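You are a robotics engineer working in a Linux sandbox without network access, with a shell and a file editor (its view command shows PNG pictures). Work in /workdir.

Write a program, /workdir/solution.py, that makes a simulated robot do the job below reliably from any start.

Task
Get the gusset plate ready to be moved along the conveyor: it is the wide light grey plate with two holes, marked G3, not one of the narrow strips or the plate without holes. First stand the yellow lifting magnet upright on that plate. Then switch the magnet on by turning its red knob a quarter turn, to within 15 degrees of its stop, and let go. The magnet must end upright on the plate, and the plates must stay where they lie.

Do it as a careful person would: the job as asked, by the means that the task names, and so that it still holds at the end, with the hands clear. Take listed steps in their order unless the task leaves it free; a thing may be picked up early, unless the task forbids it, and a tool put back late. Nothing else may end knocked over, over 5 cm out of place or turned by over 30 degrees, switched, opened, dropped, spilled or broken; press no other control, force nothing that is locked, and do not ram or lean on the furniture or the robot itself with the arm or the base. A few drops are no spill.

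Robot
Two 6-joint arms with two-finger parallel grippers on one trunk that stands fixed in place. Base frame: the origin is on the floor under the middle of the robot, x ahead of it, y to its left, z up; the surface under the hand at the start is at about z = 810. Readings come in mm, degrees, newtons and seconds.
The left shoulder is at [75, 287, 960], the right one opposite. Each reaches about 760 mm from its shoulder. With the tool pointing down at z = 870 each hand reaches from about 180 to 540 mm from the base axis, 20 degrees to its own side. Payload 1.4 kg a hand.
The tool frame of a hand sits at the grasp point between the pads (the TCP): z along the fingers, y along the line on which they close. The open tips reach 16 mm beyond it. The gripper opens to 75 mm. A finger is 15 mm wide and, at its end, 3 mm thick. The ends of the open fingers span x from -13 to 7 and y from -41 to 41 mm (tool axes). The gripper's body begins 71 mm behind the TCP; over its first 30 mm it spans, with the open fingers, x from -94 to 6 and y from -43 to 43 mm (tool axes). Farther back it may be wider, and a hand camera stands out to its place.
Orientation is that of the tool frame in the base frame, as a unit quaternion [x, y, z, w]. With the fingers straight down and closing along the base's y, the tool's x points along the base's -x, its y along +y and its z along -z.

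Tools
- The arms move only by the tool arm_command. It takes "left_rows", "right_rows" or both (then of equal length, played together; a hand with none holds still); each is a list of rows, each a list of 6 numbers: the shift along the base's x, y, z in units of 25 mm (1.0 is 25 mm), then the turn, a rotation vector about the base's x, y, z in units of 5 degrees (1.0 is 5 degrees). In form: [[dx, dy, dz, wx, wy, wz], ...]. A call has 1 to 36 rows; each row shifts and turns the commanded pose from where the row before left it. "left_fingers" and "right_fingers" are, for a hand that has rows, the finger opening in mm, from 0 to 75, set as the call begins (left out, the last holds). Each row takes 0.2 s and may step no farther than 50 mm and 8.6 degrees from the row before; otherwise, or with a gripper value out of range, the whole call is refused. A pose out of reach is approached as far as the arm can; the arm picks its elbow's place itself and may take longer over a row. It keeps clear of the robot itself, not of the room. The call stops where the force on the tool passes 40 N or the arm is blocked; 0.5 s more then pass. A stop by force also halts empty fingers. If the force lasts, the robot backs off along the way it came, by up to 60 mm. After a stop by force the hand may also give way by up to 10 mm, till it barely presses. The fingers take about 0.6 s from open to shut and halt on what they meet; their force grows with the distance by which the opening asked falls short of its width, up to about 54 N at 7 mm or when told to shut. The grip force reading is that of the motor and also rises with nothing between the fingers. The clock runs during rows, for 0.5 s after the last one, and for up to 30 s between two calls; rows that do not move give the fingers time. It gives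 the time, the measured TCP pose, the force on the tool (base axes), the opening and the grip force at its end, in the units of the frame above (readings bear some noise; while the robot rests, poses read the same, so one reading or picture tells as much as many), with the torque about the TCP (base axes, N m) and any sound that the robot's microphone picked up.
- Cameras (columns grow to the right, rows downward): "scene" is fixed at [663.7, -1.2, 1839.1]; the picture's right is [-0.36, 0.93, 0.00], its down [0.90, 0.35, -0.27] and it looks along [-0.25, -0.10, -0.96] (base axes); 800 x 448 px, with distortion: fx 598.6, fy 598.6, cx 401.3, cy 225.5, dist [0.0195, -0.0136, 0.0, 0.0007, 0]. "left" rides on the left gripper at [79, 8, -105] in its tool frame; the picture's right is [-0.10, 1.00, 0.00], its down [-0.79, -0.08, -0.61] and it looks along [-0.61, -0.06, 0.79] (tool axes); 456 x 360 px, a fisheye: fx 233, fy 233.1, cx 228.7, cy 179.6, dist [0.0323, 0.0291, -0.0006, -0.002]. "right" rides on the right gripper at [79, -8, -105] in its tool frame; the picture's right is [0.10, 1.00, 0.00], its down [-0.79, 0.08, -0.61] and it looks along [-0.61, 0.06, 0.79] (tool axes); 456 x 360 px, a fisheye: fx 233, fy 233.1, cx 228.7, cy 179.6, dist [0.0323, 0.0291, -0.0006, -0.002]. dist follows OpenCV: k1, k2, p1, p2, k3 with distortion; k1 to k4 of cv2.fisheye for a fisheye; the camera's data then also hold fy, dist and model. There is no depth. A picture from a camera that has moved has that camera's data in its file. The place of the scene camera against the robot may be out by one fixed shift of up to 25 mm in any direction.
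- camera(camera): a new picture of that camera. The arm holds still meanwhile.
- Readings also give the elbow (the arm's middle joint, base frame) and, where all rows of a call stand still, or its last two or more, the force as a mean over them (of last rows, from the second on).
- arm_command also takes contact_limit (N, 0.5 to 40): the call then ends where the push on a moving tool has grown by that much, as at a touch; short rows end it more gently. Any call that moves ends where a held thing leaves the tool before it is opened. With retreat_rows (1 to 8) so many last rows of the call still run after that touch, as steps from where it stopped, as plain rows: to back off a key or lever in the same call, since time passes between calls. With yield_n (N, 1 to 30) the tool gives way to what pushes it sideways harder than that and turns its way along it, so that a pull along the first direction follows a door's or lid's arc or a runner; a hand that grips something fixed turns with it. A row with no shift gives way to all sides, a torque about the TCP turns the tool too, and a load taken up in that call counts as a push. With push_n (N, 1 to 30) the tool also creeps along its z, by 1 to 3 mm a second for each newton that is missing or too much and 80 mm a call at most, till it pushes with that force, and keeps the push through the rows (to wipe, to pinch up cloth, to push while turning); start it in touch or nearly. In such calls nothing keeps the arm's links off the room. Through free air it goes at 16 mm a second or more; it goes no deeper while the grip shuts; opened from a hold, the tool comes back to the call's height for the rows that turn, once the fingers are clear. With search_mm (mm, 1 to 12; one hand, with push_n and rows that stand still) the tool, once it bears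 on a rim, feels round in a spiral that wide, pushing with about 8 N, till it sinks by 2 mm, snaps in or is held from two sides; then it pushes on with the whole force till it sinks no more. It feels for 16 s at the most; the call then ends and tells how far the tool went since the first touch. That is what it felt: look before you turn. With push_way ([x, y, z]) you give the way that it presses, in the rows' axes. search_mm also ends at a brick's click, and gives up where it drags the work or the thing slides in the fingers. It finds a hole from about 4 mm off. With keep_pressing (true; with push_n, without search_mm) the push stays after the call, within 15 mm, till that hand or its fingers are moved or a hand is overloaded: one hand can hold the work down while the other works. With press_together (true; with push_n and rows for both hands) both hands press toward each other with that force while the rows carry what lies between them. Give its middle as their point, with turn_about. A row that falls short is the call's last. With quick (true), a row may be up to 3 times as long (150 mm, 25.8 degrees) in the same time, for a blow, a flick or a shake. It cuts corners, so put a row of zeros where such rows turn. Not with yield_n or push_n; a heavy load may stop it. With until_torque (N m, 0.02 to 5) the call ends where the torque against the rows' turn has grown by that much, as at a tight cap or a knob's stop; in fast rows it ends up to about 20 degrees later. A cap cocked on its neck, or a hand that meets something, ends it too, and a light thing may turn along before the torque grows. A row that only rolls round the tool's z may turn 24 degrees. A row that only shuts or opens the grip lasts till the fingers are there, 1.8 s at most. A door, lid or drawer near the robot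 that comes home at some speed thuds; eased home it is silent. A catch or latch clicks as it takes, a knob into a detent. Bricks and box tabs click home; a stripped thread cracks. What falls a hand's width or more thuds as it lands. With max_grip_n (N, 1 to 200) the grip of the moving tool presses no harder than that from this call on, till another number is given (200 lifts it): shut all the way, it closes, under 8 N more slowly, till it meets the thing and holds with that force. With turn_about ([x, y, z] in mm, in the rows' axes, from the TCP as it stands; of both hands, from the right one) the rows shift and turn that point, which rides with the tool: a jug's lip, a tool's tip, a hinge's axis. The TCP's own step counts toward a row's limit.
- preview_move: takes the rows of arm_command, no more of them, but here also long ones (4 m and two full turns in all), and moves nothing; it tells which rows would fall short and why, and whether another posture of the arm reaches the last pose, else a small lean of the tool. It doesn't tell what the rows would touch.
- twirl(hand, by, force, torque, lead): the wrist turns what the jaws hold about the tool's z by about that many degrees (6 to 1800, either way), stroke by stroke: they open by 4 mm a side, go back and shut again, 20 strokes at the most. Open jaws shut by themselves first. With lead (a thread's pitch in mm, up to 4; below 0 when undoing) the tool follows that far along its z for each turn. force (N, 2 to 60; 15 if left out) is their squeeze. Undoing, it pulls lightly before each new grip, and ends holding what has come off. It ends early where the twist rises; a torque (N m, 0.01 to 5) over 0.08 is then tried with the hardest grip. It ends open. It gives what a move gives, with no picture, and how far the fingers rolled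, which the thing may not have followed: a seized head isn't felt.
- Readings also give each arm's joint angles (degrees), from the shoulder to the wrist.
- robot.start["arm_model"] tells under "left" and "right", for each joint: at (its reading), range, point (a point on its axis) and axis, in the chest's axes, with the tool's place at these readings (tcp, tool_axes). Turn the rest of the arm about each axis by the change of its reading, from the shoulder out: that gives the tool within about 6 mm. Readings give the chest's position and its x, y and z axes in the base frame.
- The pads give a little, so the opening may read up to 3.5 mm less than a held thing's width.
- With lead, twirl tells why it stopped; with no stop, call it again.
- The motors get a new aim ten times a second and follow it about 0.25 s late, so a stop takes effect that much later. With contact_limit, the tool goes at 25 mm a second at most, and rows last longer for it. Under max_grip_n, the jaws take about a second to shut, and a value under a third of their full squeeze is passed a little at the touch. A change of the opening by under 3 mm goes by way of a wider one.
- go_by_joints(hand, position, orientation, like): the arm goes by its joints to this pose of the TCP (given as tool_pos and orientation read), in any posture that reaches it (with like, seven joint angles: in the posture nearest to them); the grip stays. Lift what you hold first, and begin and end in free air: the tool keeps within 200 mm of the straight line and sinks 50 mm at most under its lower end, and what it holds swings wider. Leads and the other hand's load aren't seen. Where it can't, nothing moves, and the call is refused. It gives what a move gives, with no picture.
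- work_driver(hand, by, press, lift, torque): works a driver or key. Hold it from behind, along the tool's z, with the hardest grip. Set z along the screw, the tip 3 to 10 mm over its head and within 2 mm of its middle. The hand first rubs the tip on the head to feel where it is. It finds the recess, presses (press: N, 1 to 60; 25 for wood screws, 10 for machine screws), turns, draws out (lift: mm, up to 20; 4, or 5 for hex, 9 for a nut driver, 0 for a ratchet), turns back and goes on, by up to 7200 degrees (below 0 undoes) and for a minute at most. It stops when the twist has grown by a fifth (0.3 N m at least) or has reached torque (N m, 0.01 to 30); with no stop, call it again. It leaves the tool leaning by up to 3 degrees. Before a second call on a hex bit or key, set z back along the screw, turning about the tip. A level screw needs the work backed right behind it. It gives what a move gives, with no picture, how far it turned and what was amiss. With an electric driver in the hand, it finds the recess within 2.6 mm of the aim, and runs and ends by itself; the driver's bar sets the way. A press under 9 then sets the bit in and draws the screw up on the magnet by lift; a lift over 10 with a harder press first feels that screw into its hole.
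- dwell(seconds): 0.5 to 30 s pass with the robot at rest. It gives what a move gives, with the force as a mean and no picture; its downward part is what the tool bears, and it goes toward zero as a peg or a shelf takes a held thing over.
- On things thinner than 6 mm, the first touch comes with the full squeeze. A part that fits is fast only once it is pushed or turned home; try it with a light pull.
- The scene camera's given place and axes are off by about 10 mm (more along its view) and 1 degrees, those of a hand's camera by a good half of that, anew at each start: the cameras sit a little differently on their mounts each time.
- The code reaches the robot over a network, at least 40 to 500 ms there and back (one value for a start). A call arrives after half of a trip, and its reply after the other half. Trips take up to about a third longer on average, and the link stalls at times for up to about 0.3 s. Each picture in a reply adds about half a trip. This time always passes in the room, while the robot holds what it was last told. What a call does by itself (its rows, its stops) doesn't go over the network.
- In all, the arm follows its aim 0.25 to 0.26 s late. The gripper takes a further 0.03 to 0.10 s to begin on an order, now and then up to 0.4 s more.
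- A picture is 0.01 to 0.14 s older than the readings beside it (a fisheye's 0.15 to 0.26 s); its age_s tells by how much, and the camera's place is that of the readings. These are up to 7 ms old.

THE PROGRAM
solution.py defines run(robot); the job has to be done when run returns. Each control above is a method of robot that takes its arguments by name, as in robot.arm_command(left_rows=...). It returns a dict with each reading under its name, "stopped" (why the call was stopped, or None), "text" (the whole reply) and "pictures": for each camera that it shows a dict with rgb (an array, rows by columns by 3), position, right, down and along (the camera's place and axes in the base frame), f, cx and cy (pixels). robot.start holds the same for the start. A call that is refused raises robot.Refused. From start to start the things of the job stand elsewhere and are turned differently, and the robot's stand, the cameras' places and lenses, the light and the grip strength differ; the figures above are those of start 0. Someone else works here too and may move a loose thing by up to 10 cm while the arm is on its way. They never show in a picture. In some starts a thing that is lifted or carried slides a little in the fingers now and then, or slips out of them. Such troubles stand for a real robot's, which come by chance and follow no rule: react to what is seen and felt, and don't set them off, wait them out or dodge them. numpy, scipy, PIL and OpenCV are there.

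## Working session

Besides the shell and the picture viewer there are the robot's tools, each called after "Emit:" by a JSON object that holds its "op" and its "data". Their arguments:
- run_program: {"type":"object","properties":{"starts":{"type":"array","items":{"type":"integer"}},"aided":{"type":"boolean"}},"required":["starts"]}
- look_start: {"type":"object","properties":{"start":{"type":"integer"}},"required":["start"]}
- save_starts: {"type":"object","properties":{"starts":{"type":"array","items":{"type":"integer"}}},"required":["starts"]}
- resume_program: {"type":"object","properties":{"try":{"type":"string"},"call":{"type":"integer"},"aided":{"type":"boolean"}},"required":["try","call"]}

Start 0 reads:
clock: 0.0
left_tool_pos: [256.8, 90.1, 1027.7]
left_orientation: [0.002, 1.0, -0.004, -0.001]
left_force: [0.2, 0.0, -0.2]
left_moment: [-0.03, 0.03, 0.0]
left_grip_width: 75.2
left_grasp_force: 0.1
left_joint angles: [40.8, 11.1, 0.0, 81.5, 87.1, 89.6, 40.7]
left_elbow: [113.6, 256.2, 1215.5]
right_tool_pos: [255.5, -96.8, 1026.9]
right_orientation: [-0.002, 1.0, -0.001, 0.002]
right_force: [-0.2, -0.8, 0.4]
right_moment: [-0.01, -0.02, 0.05]
right_grip_width: 74.8
right_grasp_force: 0.1
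right_joint angles: [40.4, 10.1, 0.0, 82.8, 87.0, 90.2, 40.2]
right_elbow: [109.2, -256.4, 1219.3]
chest position: [-0.1, 0.2, 960.0]
chest axes: [[1.0, -0.0004, 0.0], [0.0004, 1.0, 0.0], [0.0, 0.0, 1.0]]
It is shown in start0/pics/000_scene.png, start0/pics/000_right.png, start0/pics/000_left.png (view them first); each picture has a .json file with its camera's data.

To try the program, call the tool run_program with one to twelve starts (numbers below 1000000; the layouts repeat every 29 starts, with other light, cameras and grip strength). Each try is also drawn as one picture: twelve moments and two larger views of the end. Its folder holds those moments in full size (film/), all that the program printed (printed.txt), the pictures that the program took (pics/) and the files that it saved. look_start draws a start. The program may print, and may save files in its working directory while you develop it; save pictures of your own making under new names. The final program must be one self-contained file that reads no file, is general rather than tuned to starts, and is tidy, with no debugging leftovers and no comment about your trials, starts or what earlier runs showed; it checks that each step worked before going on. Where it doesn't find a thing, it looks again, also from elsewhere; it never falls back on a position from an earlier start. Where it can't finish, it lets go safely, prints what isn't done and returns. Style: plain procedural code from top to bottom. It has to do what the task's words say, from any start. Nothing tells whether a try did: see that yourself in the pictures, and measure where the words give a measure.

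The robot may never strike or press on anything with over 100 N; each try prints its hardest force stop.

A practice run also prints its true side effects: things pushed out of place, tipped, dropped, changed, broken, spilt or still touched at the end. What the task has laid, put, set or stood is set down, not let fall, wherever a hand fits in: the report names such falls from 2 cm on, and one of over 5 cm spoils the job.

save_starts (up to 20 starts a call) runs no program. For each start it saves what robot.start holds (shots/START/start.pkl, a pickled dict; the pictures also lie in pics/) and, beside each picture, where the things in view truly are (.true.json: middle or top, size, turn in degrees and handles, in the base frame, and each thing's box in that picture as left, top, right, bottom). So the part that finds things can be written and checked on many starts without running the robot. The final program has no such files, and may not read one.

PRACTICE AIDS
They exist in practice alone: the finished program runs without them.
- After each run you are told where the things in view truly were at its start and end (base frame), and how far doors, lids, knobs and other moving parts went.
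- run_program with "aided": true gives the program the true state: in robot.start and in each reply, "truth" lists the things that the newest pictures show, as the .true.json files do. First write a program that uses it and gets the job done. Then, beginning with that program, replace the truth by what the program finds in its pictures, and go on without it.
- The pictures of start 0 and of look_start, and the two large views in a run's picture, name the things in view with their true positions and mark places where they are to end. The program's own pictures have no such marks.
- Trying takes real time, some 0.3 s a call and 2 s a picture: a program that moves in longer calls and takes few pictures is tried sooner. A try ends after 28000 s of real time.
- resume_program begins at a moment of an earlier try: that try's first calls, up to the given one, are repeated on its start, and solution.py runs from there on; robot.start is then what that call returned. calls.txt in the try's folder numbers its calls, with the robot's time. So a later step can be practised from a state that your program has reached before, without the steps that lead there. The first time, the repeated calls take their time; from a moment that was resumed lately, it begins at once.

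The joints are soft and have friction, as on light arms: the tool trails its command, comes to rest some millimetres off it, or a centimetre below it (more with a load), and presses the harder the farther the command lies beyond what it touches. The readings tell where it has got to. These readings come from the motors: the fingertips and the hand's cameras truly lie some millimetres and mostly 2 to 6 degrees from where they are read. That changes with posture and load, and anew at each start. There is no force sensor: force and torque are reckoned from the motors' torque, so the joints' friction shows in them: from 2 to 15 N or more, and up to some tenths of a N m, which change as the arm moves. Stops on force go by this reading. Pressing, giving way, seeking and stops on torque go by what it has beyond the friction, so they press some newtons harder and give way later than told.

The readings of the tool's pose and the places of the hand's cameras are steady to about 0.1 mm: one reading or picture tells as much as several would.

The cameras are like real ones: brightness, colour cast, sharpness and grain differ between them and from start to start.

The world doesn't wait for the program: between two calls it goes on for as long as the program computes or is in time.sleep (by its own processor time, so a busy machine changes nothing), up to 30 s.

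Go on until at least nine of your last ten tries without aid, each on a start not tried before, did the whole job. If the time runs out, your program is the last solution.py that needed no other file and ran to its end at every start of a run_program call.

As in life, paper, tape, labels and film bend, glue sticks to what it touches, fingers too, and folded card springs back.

```bash
cd /workdir; ls -laR . | head -50; cat start0/pics/*.json
```

```text
.:
total 16
drwxr-xr-x  4 agent agent 4096 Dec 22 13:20 .
drwxr-xr-x 22 root  root  4096 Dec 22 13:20 ..
drwxr-xr-x  2 agent agent 4096 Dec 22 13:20 pics
drwxr-xr-x  3 agent agent 4096 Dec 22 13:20 start0

./pics:
total 8
drwxr-xr-x 2 agent agent 4096 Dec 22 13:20 .
drwxr-xr-x 4 agent agent 4096 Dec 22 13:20 ..

./start0:
total 12
drwxr-xr-x 3 agent agent 4096 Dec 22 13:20 .
drwxr-xr-x 4 agent agent 4096 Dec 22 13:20 ..
drwxr-xr-x 2 agent agent 4096 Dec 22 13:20 pics

./start0/pics:
total 848
drwxr-xr-x 2 agent agent   4096 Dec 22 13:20 .
drwxr-xr-x 3 agent agent   4096 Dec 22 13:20 ..
-rw-r--r-- 1 agent agent    271 Jan  1  1970 000_left.json
-rw-r--r-- 1 agent agent 217146 Jan  1  1970 000_left.png
-rw-r--r-- 1 agent agent    274 Jan  1  1970 000_right.json
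-rw-r--r-- 1 agent agent 212298 Jan  1  1970 000_right.png
-rw-r--r-- 1 agent agent    270 Jan  1  1970 000_scene.json
-rw-r--r-- 1 agent agent 412804 Jan  1  1970 000_scene.png
{"position": [179.0, 98.6, 1131.5], "right": [0.1007, 0.9949, -0.0094], "down": [0.7867, -0.0739, 0.6129], "along": [0.609, -0.0691, -0.7901], "f": 233.0, "cx": 228.7, "cy": 179.6, "fy": 233.1, "dist": [0.0323, 0.0291, -0.0006, -0.002], "model": "fisheye", "age_s": 0.21}{"position": [175.8, -104.7, 1131.3], "right": [-0.1009, 0.9949, -0.0029], "down": [0.7837, 0.0813, 0.6158], "along": [0.6128, 0.0599, -0.7879], "f": 233.0, "cx": 228.7, "cy": 179.6, "fy": 233.1, "dist": [0.0323, 0.0291, -0.0006, -0.002], "model": "fisheye", "age_s": 0.219}{"position": [663.7, -1.2, 1839.1], "right": [-0.3608, 0.9327, 0.0], "down": [0.8974, 0.3472, -0.2722], "along": [-0.2538, -0.0982, -0.9622], "f": 598.6, "cx": 401.3, "cy": 225.5, "fy": 598.6, "dist": [0.0195, -0.0136, 0.0, 0.0007, 0], "model": "radial", "age_s": 0.115}
```

View /workdir/start0/pics/000_scene.png

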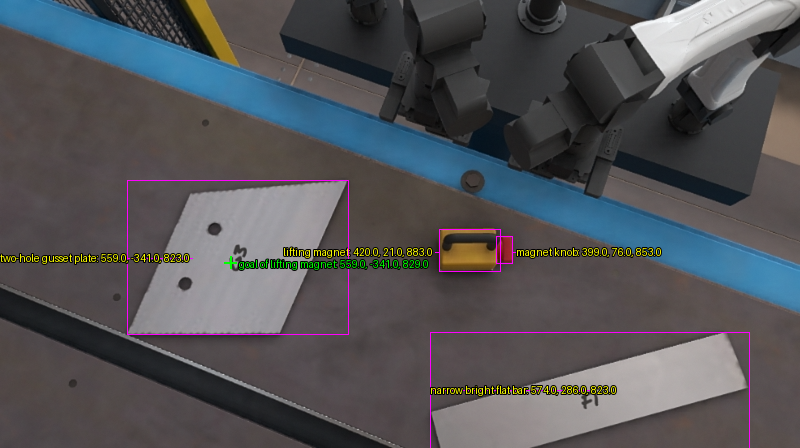

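View /workdir/start0/pics/000_right.png

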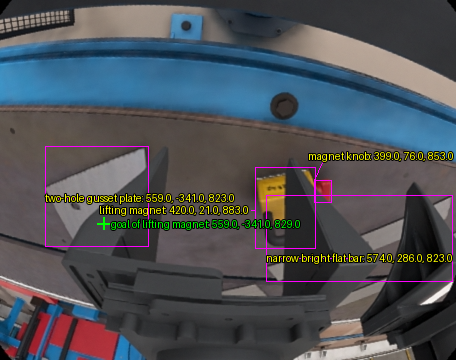

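View /workdir/start0/pics/000_left.png

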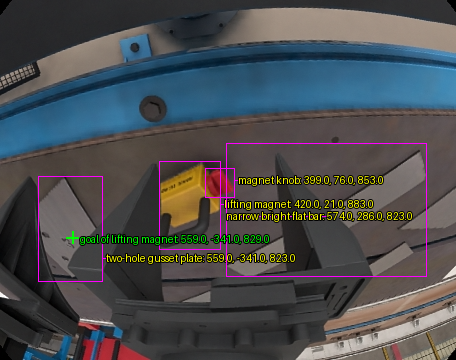

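Emit:
{"op": "save_starts", "data": {"starts": [0,1,2,3,4,5,6,7,8,9,10,11,12,13,14,15,16,17,18,19]}}

```text
shots/0: start.pkl, pics/000_scene.true.json, pics/000_right.true.json, pics/000_left.true.json
shots/1: start.pkl, pics/000_scene.true.json, pics/000_right.true.json, pics/000_left.true.json
shots/2: start.pkl, pics/000_scene.true.json, pics/000_right.true.json, pics/000_left.true.json
shots/3: start.pkl, pics/000_scene.true.json, pics/000_right.true.json, pics/000_left.true.json
shots/4: start.pkl, pics/000_scene.true.json, pics/000_right.true.json, pics/000_left.true.json
shots/5: start.pkl, pics/000_scene.true.json, pics/000_right.true.json, pics/000_left.true.json
shots/6: start.pkl, pics/000_scene.true.json, pics/000_right.true.json, pics/000_left.true.json
shots/7: start.pkl, pics/000_scene.true.json, pics/000_right.true.json, pics/000_left.true.json
shots/8: start.pkl, pics/000_scene.true.json, pics/000_right.true.json, pics/000_left.true.json
shots/9: start.pkl, pics/000_scene.true.json, pics/000_right.true.json, pics/000_left.true.json
shots/10: start.pkl, pics/000_scene.true.json, pics/000_right.true.json, pics/000_left.true.json
shots/11: start.pkl, pics/000_scene.true.json, pics/000_right.true.json, pics/000_left.true.json
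shots/12: start.pkl, pics/000_scene.true.json, pics/000_right.true.json, pics/000_left.true.json
shots/13: start.pkl, pics/000_scene.true.json, pics/000_right.true.json, pics/000_left.true.json
shots/14: start.pkl, pics/000_scene.true.json, pics/000_right.true.json, pics/000_left.true.json
shots/15: start.pkl, pics/000_scene.true.json, pics/000_right.true.json, pics/000_left.true.json
shots/16: start.pkl, pics/000_scene.true.json, pics/000_right.true.json, pics/000_left.true.json
shots/17: start.pkl, pics/000_scene.true.json, pics/000_right.true.json, pics/000_left.true.json
shots/18: start.pkl, pics/000_scene.true.json, pics/000_right.true.json, pics/000_left.true.json
shots/19: start.pkl, pics/000_scene.true.json, pics/000_right.true.json, pics/000_left.true.json
```

```bash
cd /workdir; ls -R shots/0; cat shots/0/pics/*.true.json; python3 -c "
import pickle,pprint
d=pickle.load(open('shots/0/start.pkl','rb'))
for k,v in d.items():
    if k=='pictures':
        for c,p in v.items(): print(c,{a:(b if a!='rgb' else b.shape) for a,b in p.items()})
    else: print(k,':',v)
"; nproc; free -g; python3 -V; pip list 2>/dev/null
```

```text
shots/0:
pics
start.pkl

shots/0/pics:
000_left.json
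000_left.png
000_left.true.json
000_right.json
000_right.png
000_right.true.json
000_scene.json
000_scene.png
000_scene.true.json
{"time_s": 0.0, "things": [{"name": "lifting magnet", "centre": [420.0, 21.0, 883.0], "size": [60.0, 93.0, 126.0], "yaw": -159.0, "tilt": 0, "foot_top_z": [820.0, 946.0], "handles": [[420.0, 22.0, 935.0]], "box": [159, 161, 220, 249]}, {"name": "two-hole gusset plate", "centre": [559.0, -341.0, 823.0], "size": [381.0, 246.0, 6.0], "yaw": 179.0, "tilt": 0, "foot_top_z": [820.0, 826.0], "box": [38, 176, 102, 281]}, {"name": "magnet knob", "centre": [399.0, 76.0, 853.0], "handles": [[396.0, 83.0, 853.0]], "moves": "turns", "axis": [0.36, -0.93, 0.0], "pivot": [402.0, 68.0, 853.0], "now": -0.0, "shut_open": [0.0, 90.0], "box": [205, 168, 234, 197]}, {"name": "narrow bright flat bar", "centre": [574.0, 286.0, 823.0], "size": [500.0, 90.0, 6.0], "yaw": 126.0, "tilt": 0, "foot_top_z": [820.0, 826.0], "box": [226, 143, 426, 276]}]}{"time_s": 0.0, "things": [{"name": "lifting magnet", "centre": [420.0, 21.0, 883.0], "size": [60.0, 93.0, 126.0], "yaw": -159.0, "tilt": 0, "foot_top_z": [820.0, 946.0], "handles": [[420.0, 22.0, 935.0]], "box": [255, 167, 315, 248]}, {"name": "two-hole gusset plate", "centre": [559.0, -341.0, 823.0], "size": [381.0, 246.0, 6.0], "yaw": 179.0, "tilt": 0, "foot_top_z": [820.0, 826.0], "box": [45, 146, 148, 246]}, {"name": "magnet knob", "centre": [399.0, 76.0, 853.0], "handles": [[396.0, 83.0, 853.0]], "moves": "turns", "axis": [0.36, -0.93, 0.0], "pivot": [402.0, 68.0, 853.0], "now": -0.0, "shut_open": [0.0, 90.0], "box": [314, 180, 331, 202]}, {"name": "narrow bright flat bar", "centre": [574.0, 286.0, 823.0], "size": [500.0, 90.0, 6.0], "yaw": 126.0, "tilt": 0, "foot_top_z": [820.0, 826.0], "box": [266, 195, 452, 281]}]}{"time_s":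 0.0, "things": [{"name": "lifting magnet", "centre": [420.0, 21.0, 883.0], "size": [60.0, 93.0, 126.0], "yaw": -159.0, "tilt": 0, "foot_top_z": [820.0, 946.0], "handles": [[420.0, 22.0, 935.0]], "box": [439, 229, 500, 271]}, {"name": "two-hole gusset plate", "centre": [559.0, -341.0, 823.0], "size": [381.0, 246.0, 6.0], "yaw": 179.0, "tilt": 0, "foot_top_z": [820.0, 826.0], "box": [127, 180, 348, 334]}, {"name": "magnet knob", "centre": [399.0, 76.0, 853.0], "handles": [[396.0, 83.0, 853.0]], "moves": "turns", "axis": [0.36, -0.93, 0.0], "pivot": [402.0, 68.0, 853.0], "now": -0.0, "shut_open": [0.0, 90.0], "box": [496, 236, 512, 263]}, {"name": "narrow bright flat bar", "centre": [574.0, 286.0, 823.0], "size": [500.0, 90.0, 6.0], "yaw": 126.0, "tilt": 0, "foot_top_z": [820.0, 826.0], "box": [430, 332, 749, 454]}]}stopped : None
text : clock: 0.0
left_tool_pos: [256.8, 90.1, 1027.7]
left_orientation: [0.002, 1.0, -0.004, -0.001]
left_force: [0.2, 0.0, -0.2]
left_moment: [-0.03, 0.03, 0.0]
left_grip_width: 75.2
left_grasp_force: 0.1
left_joint angles: [40.8, 11.1, 0.0, 81.5, 87.1, 89.6, 40.7]
left_elbow: [113.6, 256.2, 1215.5]
right_tool_pos: [255.5, -96.8, 1026.9]
right_orientation: [-0.002, 1.0, -0.001, 0.002]
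right_force: [-0.2, -0.8, 0.4]
right_moment: [-0.01, -0.02, 0.05]
right_grip_width: 74.8
right_grasp_force: 0.1
right_joint angles: [40.4, 10.1, 0.0, 82.8, 87.0, 90.2, 40.2]
right_elbow: [109.2, -256.4, 1219.3]
chest position: [-0.1, 0.2, 960.0]
chest axes: [[1.0, -0.0004, 0.0], [0.0004, 1.0, 0.0], [0.0, 0.0, 1.0]]
clock : 0.0
left_tool_pos : [256.8, 90.1, 1027.7]
left_orientation : [0.002, 1.0, -0.004, -0.001]
left_force : [0.2, 0.0, -0.2]
left_moment : [-0.03, 0.03, 0.0]
left_grip_width : 75.2
left_grasp_force : 0.1
left_joint angles : [40.8, 11.1, 0.0, 81.5, 87.1, 89.6, 40.7]
left_elbow : [113.6, 256.2, 1215.5]
right_tool_pos : [255.5, -96.8, 1026.9]
right_orientation : [-0.002, 1.0, -0.001, 0.002]
right_force : [-0.2, -0.8, 0.4]
right_moment : [-0.01, -0.02, 0.05]
right_grip_width : 74.8
right_grasp_force : 0.1
right_joint angles : [40.4, 10.1, 0.0, 82.8, 87.0, 90.2, 40.2]
right_elbow : [109.2, -256.4, 1219.3]
chest position : [-0.1, 0.2, 960.0]
chest axes : [[1.0, -0.0004, 0.0], [0.0004, 1.0, 0.0], [0.0, 0.0, 1.0]]
scene {'position': array([ 6.6370e+02, -1.2000e+00,  1.8391e+03]), 'right': array([-0.3608,  0.9327,  0.    ]), 'down': array([ 0.8974,  0.3472, -0.2722]), 'along': array([-0.2538, -0.0982, -0.9622]), 'f': 598.6, 'cx': 401.3, 'cy': 225.5, 'fy': 598.6, 'dist': array([ 0.0195, -0.0136,  0.    ,  0.0007,  0.    ]), 'model': 'radial', 'age_s': 0.115, 'rgb': (448, 800, 3)}
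right {'position': array([ 175.8, -104.7, 1131.3]), 'right': array([-0.1009,  0.9949, -0.0029]), 'down': array([0.7837, 0.0813, 0.6158]), 'along': array([ 0.6128,  0.0599, -0.7879]), 'f': 233.0, 'cx': 228.7, 'cy': 179.6, 'fy': 233.1, 'dist': array([ 0.0323,  0.0291, -0.0006, -0.002 ]), 'model': 'fisheye', 'age_s': 0.219, 'rgb': (360, 456, 3)}
left {'position': array([ 179. ,   98.6, 1131.5]), 'right': array([ 0.1007,  0.9949, -0.0094]), 'down': array([ 0.7867, -0.0739,  0.6129]), 'along': array([ 0.609 , -0.0691, -0.7901]), 'f': 233.0, 'cx': 228.7, 'cy': 179.6, 'fy': 233.1, 'dist': array([ 0.0323,  0.0291, -0.0006, -0.002 ]), 'model': 'fisheye', 'age_s': 0.21, 'rgb': (360, 456, 3)}
arm_model : {'left': {'at': [40.84, 11.06, 0.0, 81.54, 87.11, 89.58, 40.68], 'range': [[-148.0, 173.0], [-88.0, 118.0], [0.0, 0.0], [2.0, 175.0], [-88.0, 88.0], [2.0, 178.0], [-118.0, 118.0]], 'point': [[60.0, 300.0, -40.9], [75.1, 286.9, 0.0], [75.1, 286.9, 0.0], [113.4, 253.8, 259.1], [300.6, 92.0, 307.9], [330.8, 65.9, 234.1], [300.9, 91.4, 198.6]], 'axis': [[0.0, 0.0, -1.0], [0.6539, 0.7566, 0.0], [0.0, 0.0, 0.0], [0.6539, 0.7566, 0.0], [0.6539, 0.7566, 0.0], [0.7566, -0.6539, 0.0051], [0.001, 0.0089, 1.0]], 'slides': [False, False, False, False, False, False, False], 'tcp': [256.8, 90.4, 67.7], 'tool_axes': [[-1.0, 0.0029, 0.001], [0.0028, 1.0, -0.0089], [-0.001, -0.0089, -1.0]]}, 'right': {'at': [40.45, 10.08, 0.0, 82.82, 87.0, 90.23, 40.23], 'range': [[-148.0, 173.0], [-88.0, 118.0], [0.0, 0.0], [2.0, 175.0], [-88.0, 88.0], [2.0, 178.0], [-118.0, 118.0]], 'point': [[60.0, -300.0, -40.9], [75.2, -287.0, 0.0], [75.2, -287.0, 0.0], [110.4, -257.0, 259.9], [298.9, -96.3, 307.5], [329.1, -70.6, 233.6], [299.1, -96.3, 198.2]], 'axis': [[0.0, 0.0, 1.0], [-0.6487, 0.761, 0.0], [0.0, 0.0, 0.0],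 [-0.6487, 0.761, 0.0], [-0.6487, 0.761, 0.0], [-0.761, -0.6487, -0.0018], [0.004, -0.0019, -1.0]], 'slides': [False, False, False, False, False, False, False], 'tcp': [255.7, -96.8, 67.0], 'tool_axes': [[-1.0, -0.0038, -0.004], [-0.0038, 1.0, -0.0019], [0.004, -0.0019, -1.0]]}}
2
               total        used        free      shared  buff/cache   available
Mem:               3           0           3           0           0           3
Swap:              0           0           0
Python 3.13.15
```

Emit:
{"op": "save_starts", "data": {"starts": [20,21,22,23,24,25,26,27,28,29,30,31,32,33,34,35,36,37,38,39]}}

```text
shots/20: start.pkl, pics/000_scene.true.json, pics/000_right.true.json, pics/000_left.true.json
shots/21: start.pkl, pics/000_scene.true.json, pics/000_right.true.json, pics/000_left.true.json
shots/22: start.pkl, pics/000_scene.true.json, pics/000_right.true.json, pics/000_left.true.json
shots/23: start.pkl, pics/000_scene.true.json, pics/000_right.true.json, pics/000_left.true.json
shots/24: start.pkl, pics/000_scene.true.json, pics/000_right.true.json, pics/000_left.true.json
shots/25: start.pkl, pics/000_scene.true.json, pics/000_right.true.json, pics/000_left.true.json
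shots/26: start.pkl, pics/000_scene.true.json, pics/000_right.true.json, pics/000_left.true.json
shots/27: start.pkl, pics/000_scene.true.json, pics/000_right.true.json, pics/000_left.true.json
shots/28: start.pkl, pics/000_scene.true.json, pics/000_right.true.json, pics/000_left.true.json
shots/29: start.pkl, pics/000_scene.true.json, pics/000_right.true.json, pics/000_left.true.json
shots/30: start.pkl, pics/000_scene.true.json, pics/000_right.true.json, pics/000_left.true.json
shots/31: start.pkl, pics/000_scene.true.json, pics/000_right.true.json, pics/000_left.true.json
shots/32: start.pkl, pics/000_scene.true.json, pics/000_right.true.json, pics/000_left.true.json
shots/33: start.pkl, pics/000_scene.true.json, pics/000_right.true.json, pics/000_left.true.json
shots/34: start.pkl, pics/000_scene.true.json, pics/000_right.true.json, pics/000_left.true.json
shots/35: start.pkl, pics/000_scene.true.json, pics/000_right.true.json, pics/000_left.true.json
shots/36: start.pkl, pics/000_scene.true.json, pics/000_right.true.json, pics/000_left.true.json
shots/37: start.pkl, pics/000_scene.true.json, pics/000_right.true.json, pics/000_left.true.json
shots/38: start.pkl, pics/000_scene.true.json, pics/000_right.true.json, pics/000_left.true.json
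shots/39: start.pkl, pics/000_scene.true.json, pics/000_right.true.json, pics/000_left.true.json
```

```bash
cd /workdir; mkdir -p dev; cat > dev/summ.py <<'E'
import json,glob,pickle,numpy as np
from PIL import Image, ImageDraw
for s in range(40):
    T={}
    for c in ['scene','left','right']:
        for t in json.load(open(f'shots/{s}/pics/000_{c}.true.json'))['things']: T.setdefault(t['name'],t)
    d=pickle.load(open(f'shots/{s}/start.pkl','rb'))
    m=T['lifting magnet'];g=T['two-hole gusset plate'];k=T.get('magnet knob')
    print(s,'M',m['centre'],m['size'],m['yaw'],m['foot_top_z'],'G',g['centre'],g['size'],g['yaw'],'K',k and (k['axis'],round(np.degrees(np.arctan2(k['centre'][1]-m['centre'][1],k['centre'][0]-m['centre'][0]))),k['shut_open']),'cam',d['pictures']['scene']['position'],d['chest position'],[n for n in T if n not in('lifting magnet','two-hole gusset plate','magnet knob')])
for p in range(4):
    W=Image.new('RGB',(1600,448*4))
    for i in range(8):
        s=p*8+i
        im=Image.open(f'shots/{s}/pics/000_scene.png').convert('RGB'); ImageDraw.Draw(im).text((5,5),str(s),fill=(255,255,0))
        W.paste(im,((i%2)*800,(i//2)*448))
    W.save(f'dev/m{p}.png')
E
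python3 dev/summ.py
```

```text
0 M [420.0, 21.0, 883.0] [60.0, 93.0, 126.0] -159.0 [820.0, 946.0] G [559.0, -341.0, 823.0] [381.0, 246.0, 6.0] 179.0 K ([0.36, -0.93, 0.0], 111, [0.0, 90.0]) cam [ 6.6370e+02 -1.2000e+00  1.8391e+03] [-0.1, 0.2, 960.0] ['narrow bright flat bar']
1 M [505.0, 146.0, 883.0] [60.0, 93.0, 126.0] -116.0 [820.0, 946.0] G [577.0, -140.0, 823.0] [381.0, 246.0, 6.0] -96.0 K ([0.9, -0.43, 0.0], 155, [0.0, 90.0]) cam [ 193.8 -152.2 1762.2] [0.0, 0.1, 959.9] ['narrow bright flat bar']
2 M [529.0, 36.0, 883.0] [60.0, 93.0, 126.0] 119.0 [820.0, 946.0] G [618.0, -283.0, 823.0] [381.0, 246.0, 6.0] 151.0 K ([-0.87, -0.49, 0.0], 29, [0.0, 90.0]) cam [ 801.6 -232.8 1767.3] [-0.0, 0.0, 960.0] []
3 M [549.0, 111.0, 883.0] [60.0, 93.0, 126.0] 179.0 [820.0, 946.0] G [600.0, -193.0, 823.0] [381.0, 246.0, 6.0] 93.0 K ([-0.02, -1.0, 0.0], 89, [0.0, 90.0]) cam [ 304.2 -155.1 1754.6] [-0.0, -0.1, 959.9] ['narrow bright flat bar']
4 M [419.0, 94.0, 883.0] [60.0, 93.0, 126.0] -112.0 [820.0, 946.0] G [509.0, -248.0, 823.0] [381.0, 246.0, 6.0] 3.0 K ([0.93, -0.37, 0.0], 158, [0.0, 90.0]) cam [ 631.6 -255.9 1788.8] [0.1, -0.1, 960.0] ['narrow bright flat bar']
5 M [533.0, 120.0, 883.0] [60.0, 93.0, 126.0] -156.0 [820.0, 946.0] G [566.0, -136.0, 823.0] [381.0, 246.0, 6.0] 2.0 K ([0.41, -0.91, 0.0], 113, [0.0, 90.0]) cam [ 673.7  147.2 1746.2] [0.1, 0.0, 959.9] ['narrow bright flat bar']
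6 M [425.0, 121.0, 883.0] [60.0, 93.0, 126.0] 166.0 [820.0, 946.0] G [586.0, -192.0, 823.0] [381.0, 246.0, 6.0] -108.0 K ([-0.25, -0.97, 0.0], 76, [0.0, 90.0]) cam [ 612.3 -144.9 1794.4] [0.1, -0.1, 959.9] ['narrow bright flat bar']
7 M [360.0, 42.0, 883.0] [60.0, 93.0, 126.0] -139.0 [820.0, 946.0] G [526.0, -269.0, 823.0] [381.0, 246.0, 6.0] 111.0 K ([0.66, -0.75, 0.0], 131, [0.0, 90.0]) cam [  98.3 -120.3 1868.4] [-0.1, -0.1, 960.1] ['narrow bright flat bar']
8 M [432.0, 124.0, 883.0] [60.0, 93.0, 126.0] -132.0 [820.0, 946.0] G [630.0, -157.0, 823.0] [381.0, 246.0, 6.0] -90.0 K ([0.74, -0.67, 0.0], 138, [0.0, 90.0]) cam [ 320.7 -102.8 1838.4] [0.2, -0.0, 960.2] ['narrow bright flat bar']
9 M [465.0, 177.0, 883.0] [60.0, 93.0, 126.0] -147.0 [820.0, 946.0] G [564.0, -273.0, 823.0] [381.0, 246.0, 6.0] -67.0 K ([0.55, -0.84, 0.0], 124, [0.0, 90.0]) cam [ 626.6   30.5 2222.8] [0.1, 0.2, 959.9] ['narrow bright flat bar']
10 M [480.0, 39.0, 883.0] [60.0, 93.0, 126.0] 180.0 [820.0, 946.0] G [630.0, -246.0, 823.0] [381.0, 246.0, 6.0] -69.0 K ([0.0, -1.0, 0.0], 90, [0.0, 90.0]) cam [ 249.6 -149.3 2180.2] [-0.1, -0.1, 960.0] []
11 M [545.0, 134.0, 883.0] [60.0, 93.0, 126.0] -130.0 [820.0, 946.0] G [556.0, -223.0, 823.0] [381.0, 246.0, 6.0] 128.0 K ([0.77, -0.64, 0.0], 140, [0.0, 90.0]) cam [ 555.5 -247.8 1836.7] [-0.1, 0.2, 960.0] ['narrow bright flat bar']
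12 M [543.0, 219.0, 883.0] [60.0, 93.0, 126.0] 133.0 [820.0, 946.0] G [651.0, -179.0, 823.0] [381.0, 246.0, 6.0] 115.0 K ([-0.73, -0.68, 0.0], 43, [0.0, 90.0]) cam [ 641.7 -137.3 1820.5] [0.1, 0.0, 960.2] ['narrow bright flat bar']
13 M [473.0, 207.0, 883.0] [60.0, 93.0, 126.0] -158.0 [820.0, 946.0] G [598.0, -233.0, 823.0] [381.0, 246.0, 6.0] 128.0 K ([0.38, -0.92, 0.0], 112, [0.0, 90.0]) cam [ 285.8 -179.  1857.2] [0.1, -0.0, 960.0] []
14 M [432.0, 187.0, 883.0] [60.0, 93.0, 126.0] -138.0 [820.0, 946.0] G [521.0, -204.0, 823.0] [381.0, 246.0, 6.0] -86.0 K ([0.67, -0.74, 0.0], 132, [0.0, 90.0]) cam [ 152.2  -59.4 1803.3] [0.2, 0.2, 960.0] ['narrow bright flat bar']
15 M [367.0, 129.0, 883.0] [60.0, 93.0, 126.0] 129.0 [820.0, 946.0] G [580.0, -159.0, 823.0] [381.0, 246.0, 6.0] -91.0 K ([-0.78, -0.62, 0.0], 39, [0.0, 90.0]) cam [ 538.  -153.6 1737.3] [-0.0, -0.1, 960.1] ['narrow bright flat bar']
16 M [489.0, 183.0, 883.0] [60.0, 93.0, 126.0] -133.0 [820.0, 946.0] G [680.0, -207.0, 823.0] [381.0, 246.0, 6.0] -95.0 K ([0.73, -0.68, 0.0], 137, [0.0, 90.0]) cam [ 583.  -424.8 2164.8] [0.1, 0.1, 960.0] ['narrow bright flat bar']
17 M [484.0, -58.0, 883.0] [60.0, 93.0, 126.0] 165.0 [820.0, 946.0] G [719.0, -230.0, 823.0] [381.0, 246.0, 6.0] -77.0 K ([-0.26, -0.97, 0.0], 75, [0.0, 90.0]) cam [ 288.  -220.4 1798.9] [-0.0, 0.1, 960.0] ['narrow bright flat bar']
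18 M [431.0, 149.0, 883.0] [60.0, 93.0, 126.0] -164.0 [820.0, 946.0] G [541.0, -285.0, 823.0] [381.0, 246.0, 6.0] 144.0 K ([0.28, -0.96, 0.0], 106, [0.0, 90.0]) cam [ 749.    -4.4 1844.7] [-0.1, -0.0, 960.1] ['narrow bright flat bar']
19 M [480.0, 65.0, 883.0] [60.0, 93.0, 126.0] 161.0 [820.0, 946.0] G [559.0, -180.0, 823.0] [381.0, 246.0, 6.0] -171.0 K ([-0.33, -0.95, 0.0], 71, [0.0, 90.0]) cam [ 563.2   89.5 1754.2] [0.1, 0.1, 959.9] ['narrow bright flat bar']
20 M [543.0, 176.0, 883.0] [60.0, 93.0, 126.0] 143.0 [820.0, 946.0] G [713.0, -161.0, 823.0] [381.0, 246.0, 6.0] -91.0 K ([-0.6, -0.8, 0.0], 53, [0.0, 90.0]) cam [ 699.9  228.9 1743.6] [-0.1, -0.0, 959.9] ['narrow bright flat bar']
21 M [516.0, 178.0, 883.0] [60.0, 93.0, 126.0] 121.0 [820.0, 946.0] G [587.0, -217.0, 823.0] [381.0, 246.0, 6.0] 79.0 K ([-0.86, -0.52, 0.0], 31, [0.0, 90.0]) cam [ 567.1 -279.9 1786.1] [0.1, 0.1, 960.1] ['narrow bright flat bar']
22 M [466.0, 75.0, 883.0] [60.0, 93.0, 126.0] 174.0 [820.0, 946.0] G [505.0, -244.0, 823.0] [381.0, 246.0, 6.0] -121.0 K ([-0.1, -0.99, 0.0], 84, [0.0, 90.0]) cam [ 347.4  -28.  1827.3] [-0.0, 0.0, 960.0] ['narrow bright flat bar']
23 M [515.0, 95.0, 883.0] [60.0, 93.0, 126.0] 179.0 [820.0, 946.0] G [575.0, -249.0, 823.0] [381.0, 246.0, 6.0] -120.0 K ([-0.01, -1.0, 0.0], 89, [0.0, 90.0]) cam [ 298.4   45.3 2168.7] [-0.0, 0.0, 960.0] ['narrow bright flat bar']
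24 M [469.0, 112.0, 883.0] [60.0, 93.0, 126.0] 175.0 [820.0, 946.0] G [655.0, -236.0, 823.0] [381.0, 246.0, 6.0] -86.0 K ([-0.09, -1.0, 0.0], 85, [0.0, 90.0]) cam [ 721.3   69.5 1803.7] [0.0, -0.0, 960.0] ['narrow bright flat bar']
25 M [500.0, 188.0, 883.0] [60.0, 93.0, 126.0] 119.0 [820.0, 946.0] G [532.0, -257.0, 823.0] [381.0, 246.0, 6.0] -139.0 K ([-0.87, -0.49, 0.0], 29, [0.0, 90.0]) cam [ 728.6  145.5 1917.9] [0.1, -0.1, 960.1] []
26 M [444.0, 167.0, 883.0] [60.0, 93.0, 126.0] -131.0 [820.0, 946.0] G [590.0, -161.0, 823.0] [381.0, 246.0, 6.0] 37.0 K ([0.75, -0.66, 0.0], 139, [0.0, 90.0]) cam [ 485.1 -134.6 1869.2] [-0.1, -0.0, 959.9] ['narrow bright flat bar']
27 M [421.0, 150.0, 883.0] [60.0, 93.0, 126.0] -179.0 [820.0, 946.0] G [535.0, -229.0, 823.0] [381.0, 246.0, 6.0] -157.0 K ([0.02, -1.0, 0.0], 91, [0.0, 90.0]) cam [ 460.3  306.8 1776.7] [0.0, 0.2, 960.0] ['narrow bright flat bar']
28 M [433.0, 102.0, 883.0] [60.0, 93.0, 126.0] -166.0 [820.0, 946.0] G [549.0, -225.0, 823.0] [381.0, 246.0, 6.0] 50.0 K ([0.24, -0.97, 0.0], 104, [0.0, 90.0]) cam [ 792.8  -92.7 1800.1] [0.0, 0.0, 960.2] ['narrow bright flat bar']
29 M [420.0, 21.0, 883.0] [60.0, 93.0, 126.0] -159.0 [820.0, 946.0] G [559.0, -341.0, 823.0] [381.0, 246.0, 6.0] 179.0 K ([0.36, -0.93, 0.0], 111, [0.0, 90.0]) cam [ 384.3   18.  2221.5] [0.0, 0.2, 960.0] ['narrow bright flat bar']
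30 M [505.0, 146.0, 883.0] [60.0, 93.0, 126.0] -116.0 [820.0, 946.0] G [577.0, -140.0, 823.0] [381.0, 246.0, 6.0] -96.0 K ([0.9, -0.43, 0.0], 155, [0.0, 90.0]) cam [ 459.6 -125.4 1789.3] [-0.1, -0.1, 960.1] ['narrow bright flat bar']
31 M [530.0, 35.0, 883.0] [60.0, 93.0, 126.0] 119.0 [820.0, 946.0] G [618.0, -283.0, 823.0] [381.0, 246.0, 6.0] 151.0 K ([-0.87, -0.49, 0.0], 30, [0.0, 90.0]) cam [ 553.2 -246.5 1796.3] [0.1, -0.1, 960.0] []
32 M [549.0, 111.0, 883.0] [60.0, 93.0, 126.0] 179.0 [820.0, 946.0] G [600.0, -193.0, 823.0] [381.0, 246.0, 6.0] 93.0 K ([-0.02, -1.0, 0.0], 89, [0.0, 90.0]) cam [ 397.6   46.2 1777.1] [-0.1, -0.0, 960.1] ['narrow bright flat bar']
33 M [419.0, 94.0, 883.0] [60.0, 93.0, 126.0] -112.0 [820.0, 946.0] G [509.0, -248.0, 823.0] [381.0, 246.0, 6.0] 3.0 K ([0.93, -0.37, 0.0], 158, [0.0, 90.0]) cam [ 274.9 -155.5 1845.3] [0.1, -0.0, 960.0] ['narrow bright flat bar']
34 M [533.0, 120.0, 883.0] [60.0, 93.0, 126.0] -156.0 [820.0, 946.0] G [566.0, -136.0, 823.0] [381.0, 246.0, 6.0] 2.0 K ([0.41, -0.91, 0.0], 113, [0.0, 90.0]) cam [ 520.2 -128.1 1775.3] [-0.0, -0.1, 960.0] ['narrow bright flat bar']
35 M [425.0, 121.0, 883.0] [60.0, 93.0, 126.0] 166.0 [820.0, 946.0] G [586.0, -192.0, 823.0] [381.0, 246.0, 6.0] -108.0 K ([-0.25, -0.97, 0.0], 76, [0.0, 90.0]) cam [ 849.5 -303.2 2070.1] [-0.0, 0.1, 960.1] ['narrow bright flat bar']
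36 M [360.0, 43.0, 883.0] [60.0, 93.0, 126.0] -139.0 [820.0, 946.0] G [526.0, -269.0, 823.0] [381.0, 246.0, 6.0] 111.0 K ([0.66, -0.75, 0.0], 131, [0.0, 90.0]) cam [ 178.1  -24.1 1878.9] [0.2, 0.0, 960.3] ['narrow bright flat bar']
37 M [432.0, 124.0, 883.0] [60.0, 93.0, 126.0] -132.0 [820.0, 946.0] G [630.0, -157.0, 823.0] [381.0, 246.0, 6.0] -90.0 K ([0.74, -0.67, 0.0], 138, [0.0, 90.0]) cam [ 216.1  -19.7 1822.5] [0.0, -0.1, 960.3] ['narrow bright flat bar']
38 M [465.0, 177.0, 883.0] [60.0, 93.0, 126.0] -147.0 [820.0, 946.0] G [564.0, -273.0, 823.0] [381.0, 246.0, 6.0] -67.0 K ([0.55, -0.84, 0.0], 124, [0.0, 90.0]) cam [ 695.5   29.  1847. ] [-0.0, -0.1, 960.0] ['narrow bright flat bar']
39 M [480.0, 39.0, 883.0] [60.0, 93.0, 126.0] 180.0 [820.0, 946.0] G [630.0, -246.0, 823.0] [381.0, 246.0, 6.0] -69.0 K ([0.0, -1.0, 0.0], 90, [0.0, 90.0]) cam [ 794.8 -284.9 1800.9] [-0.2, -0.0, 959.9] []
```

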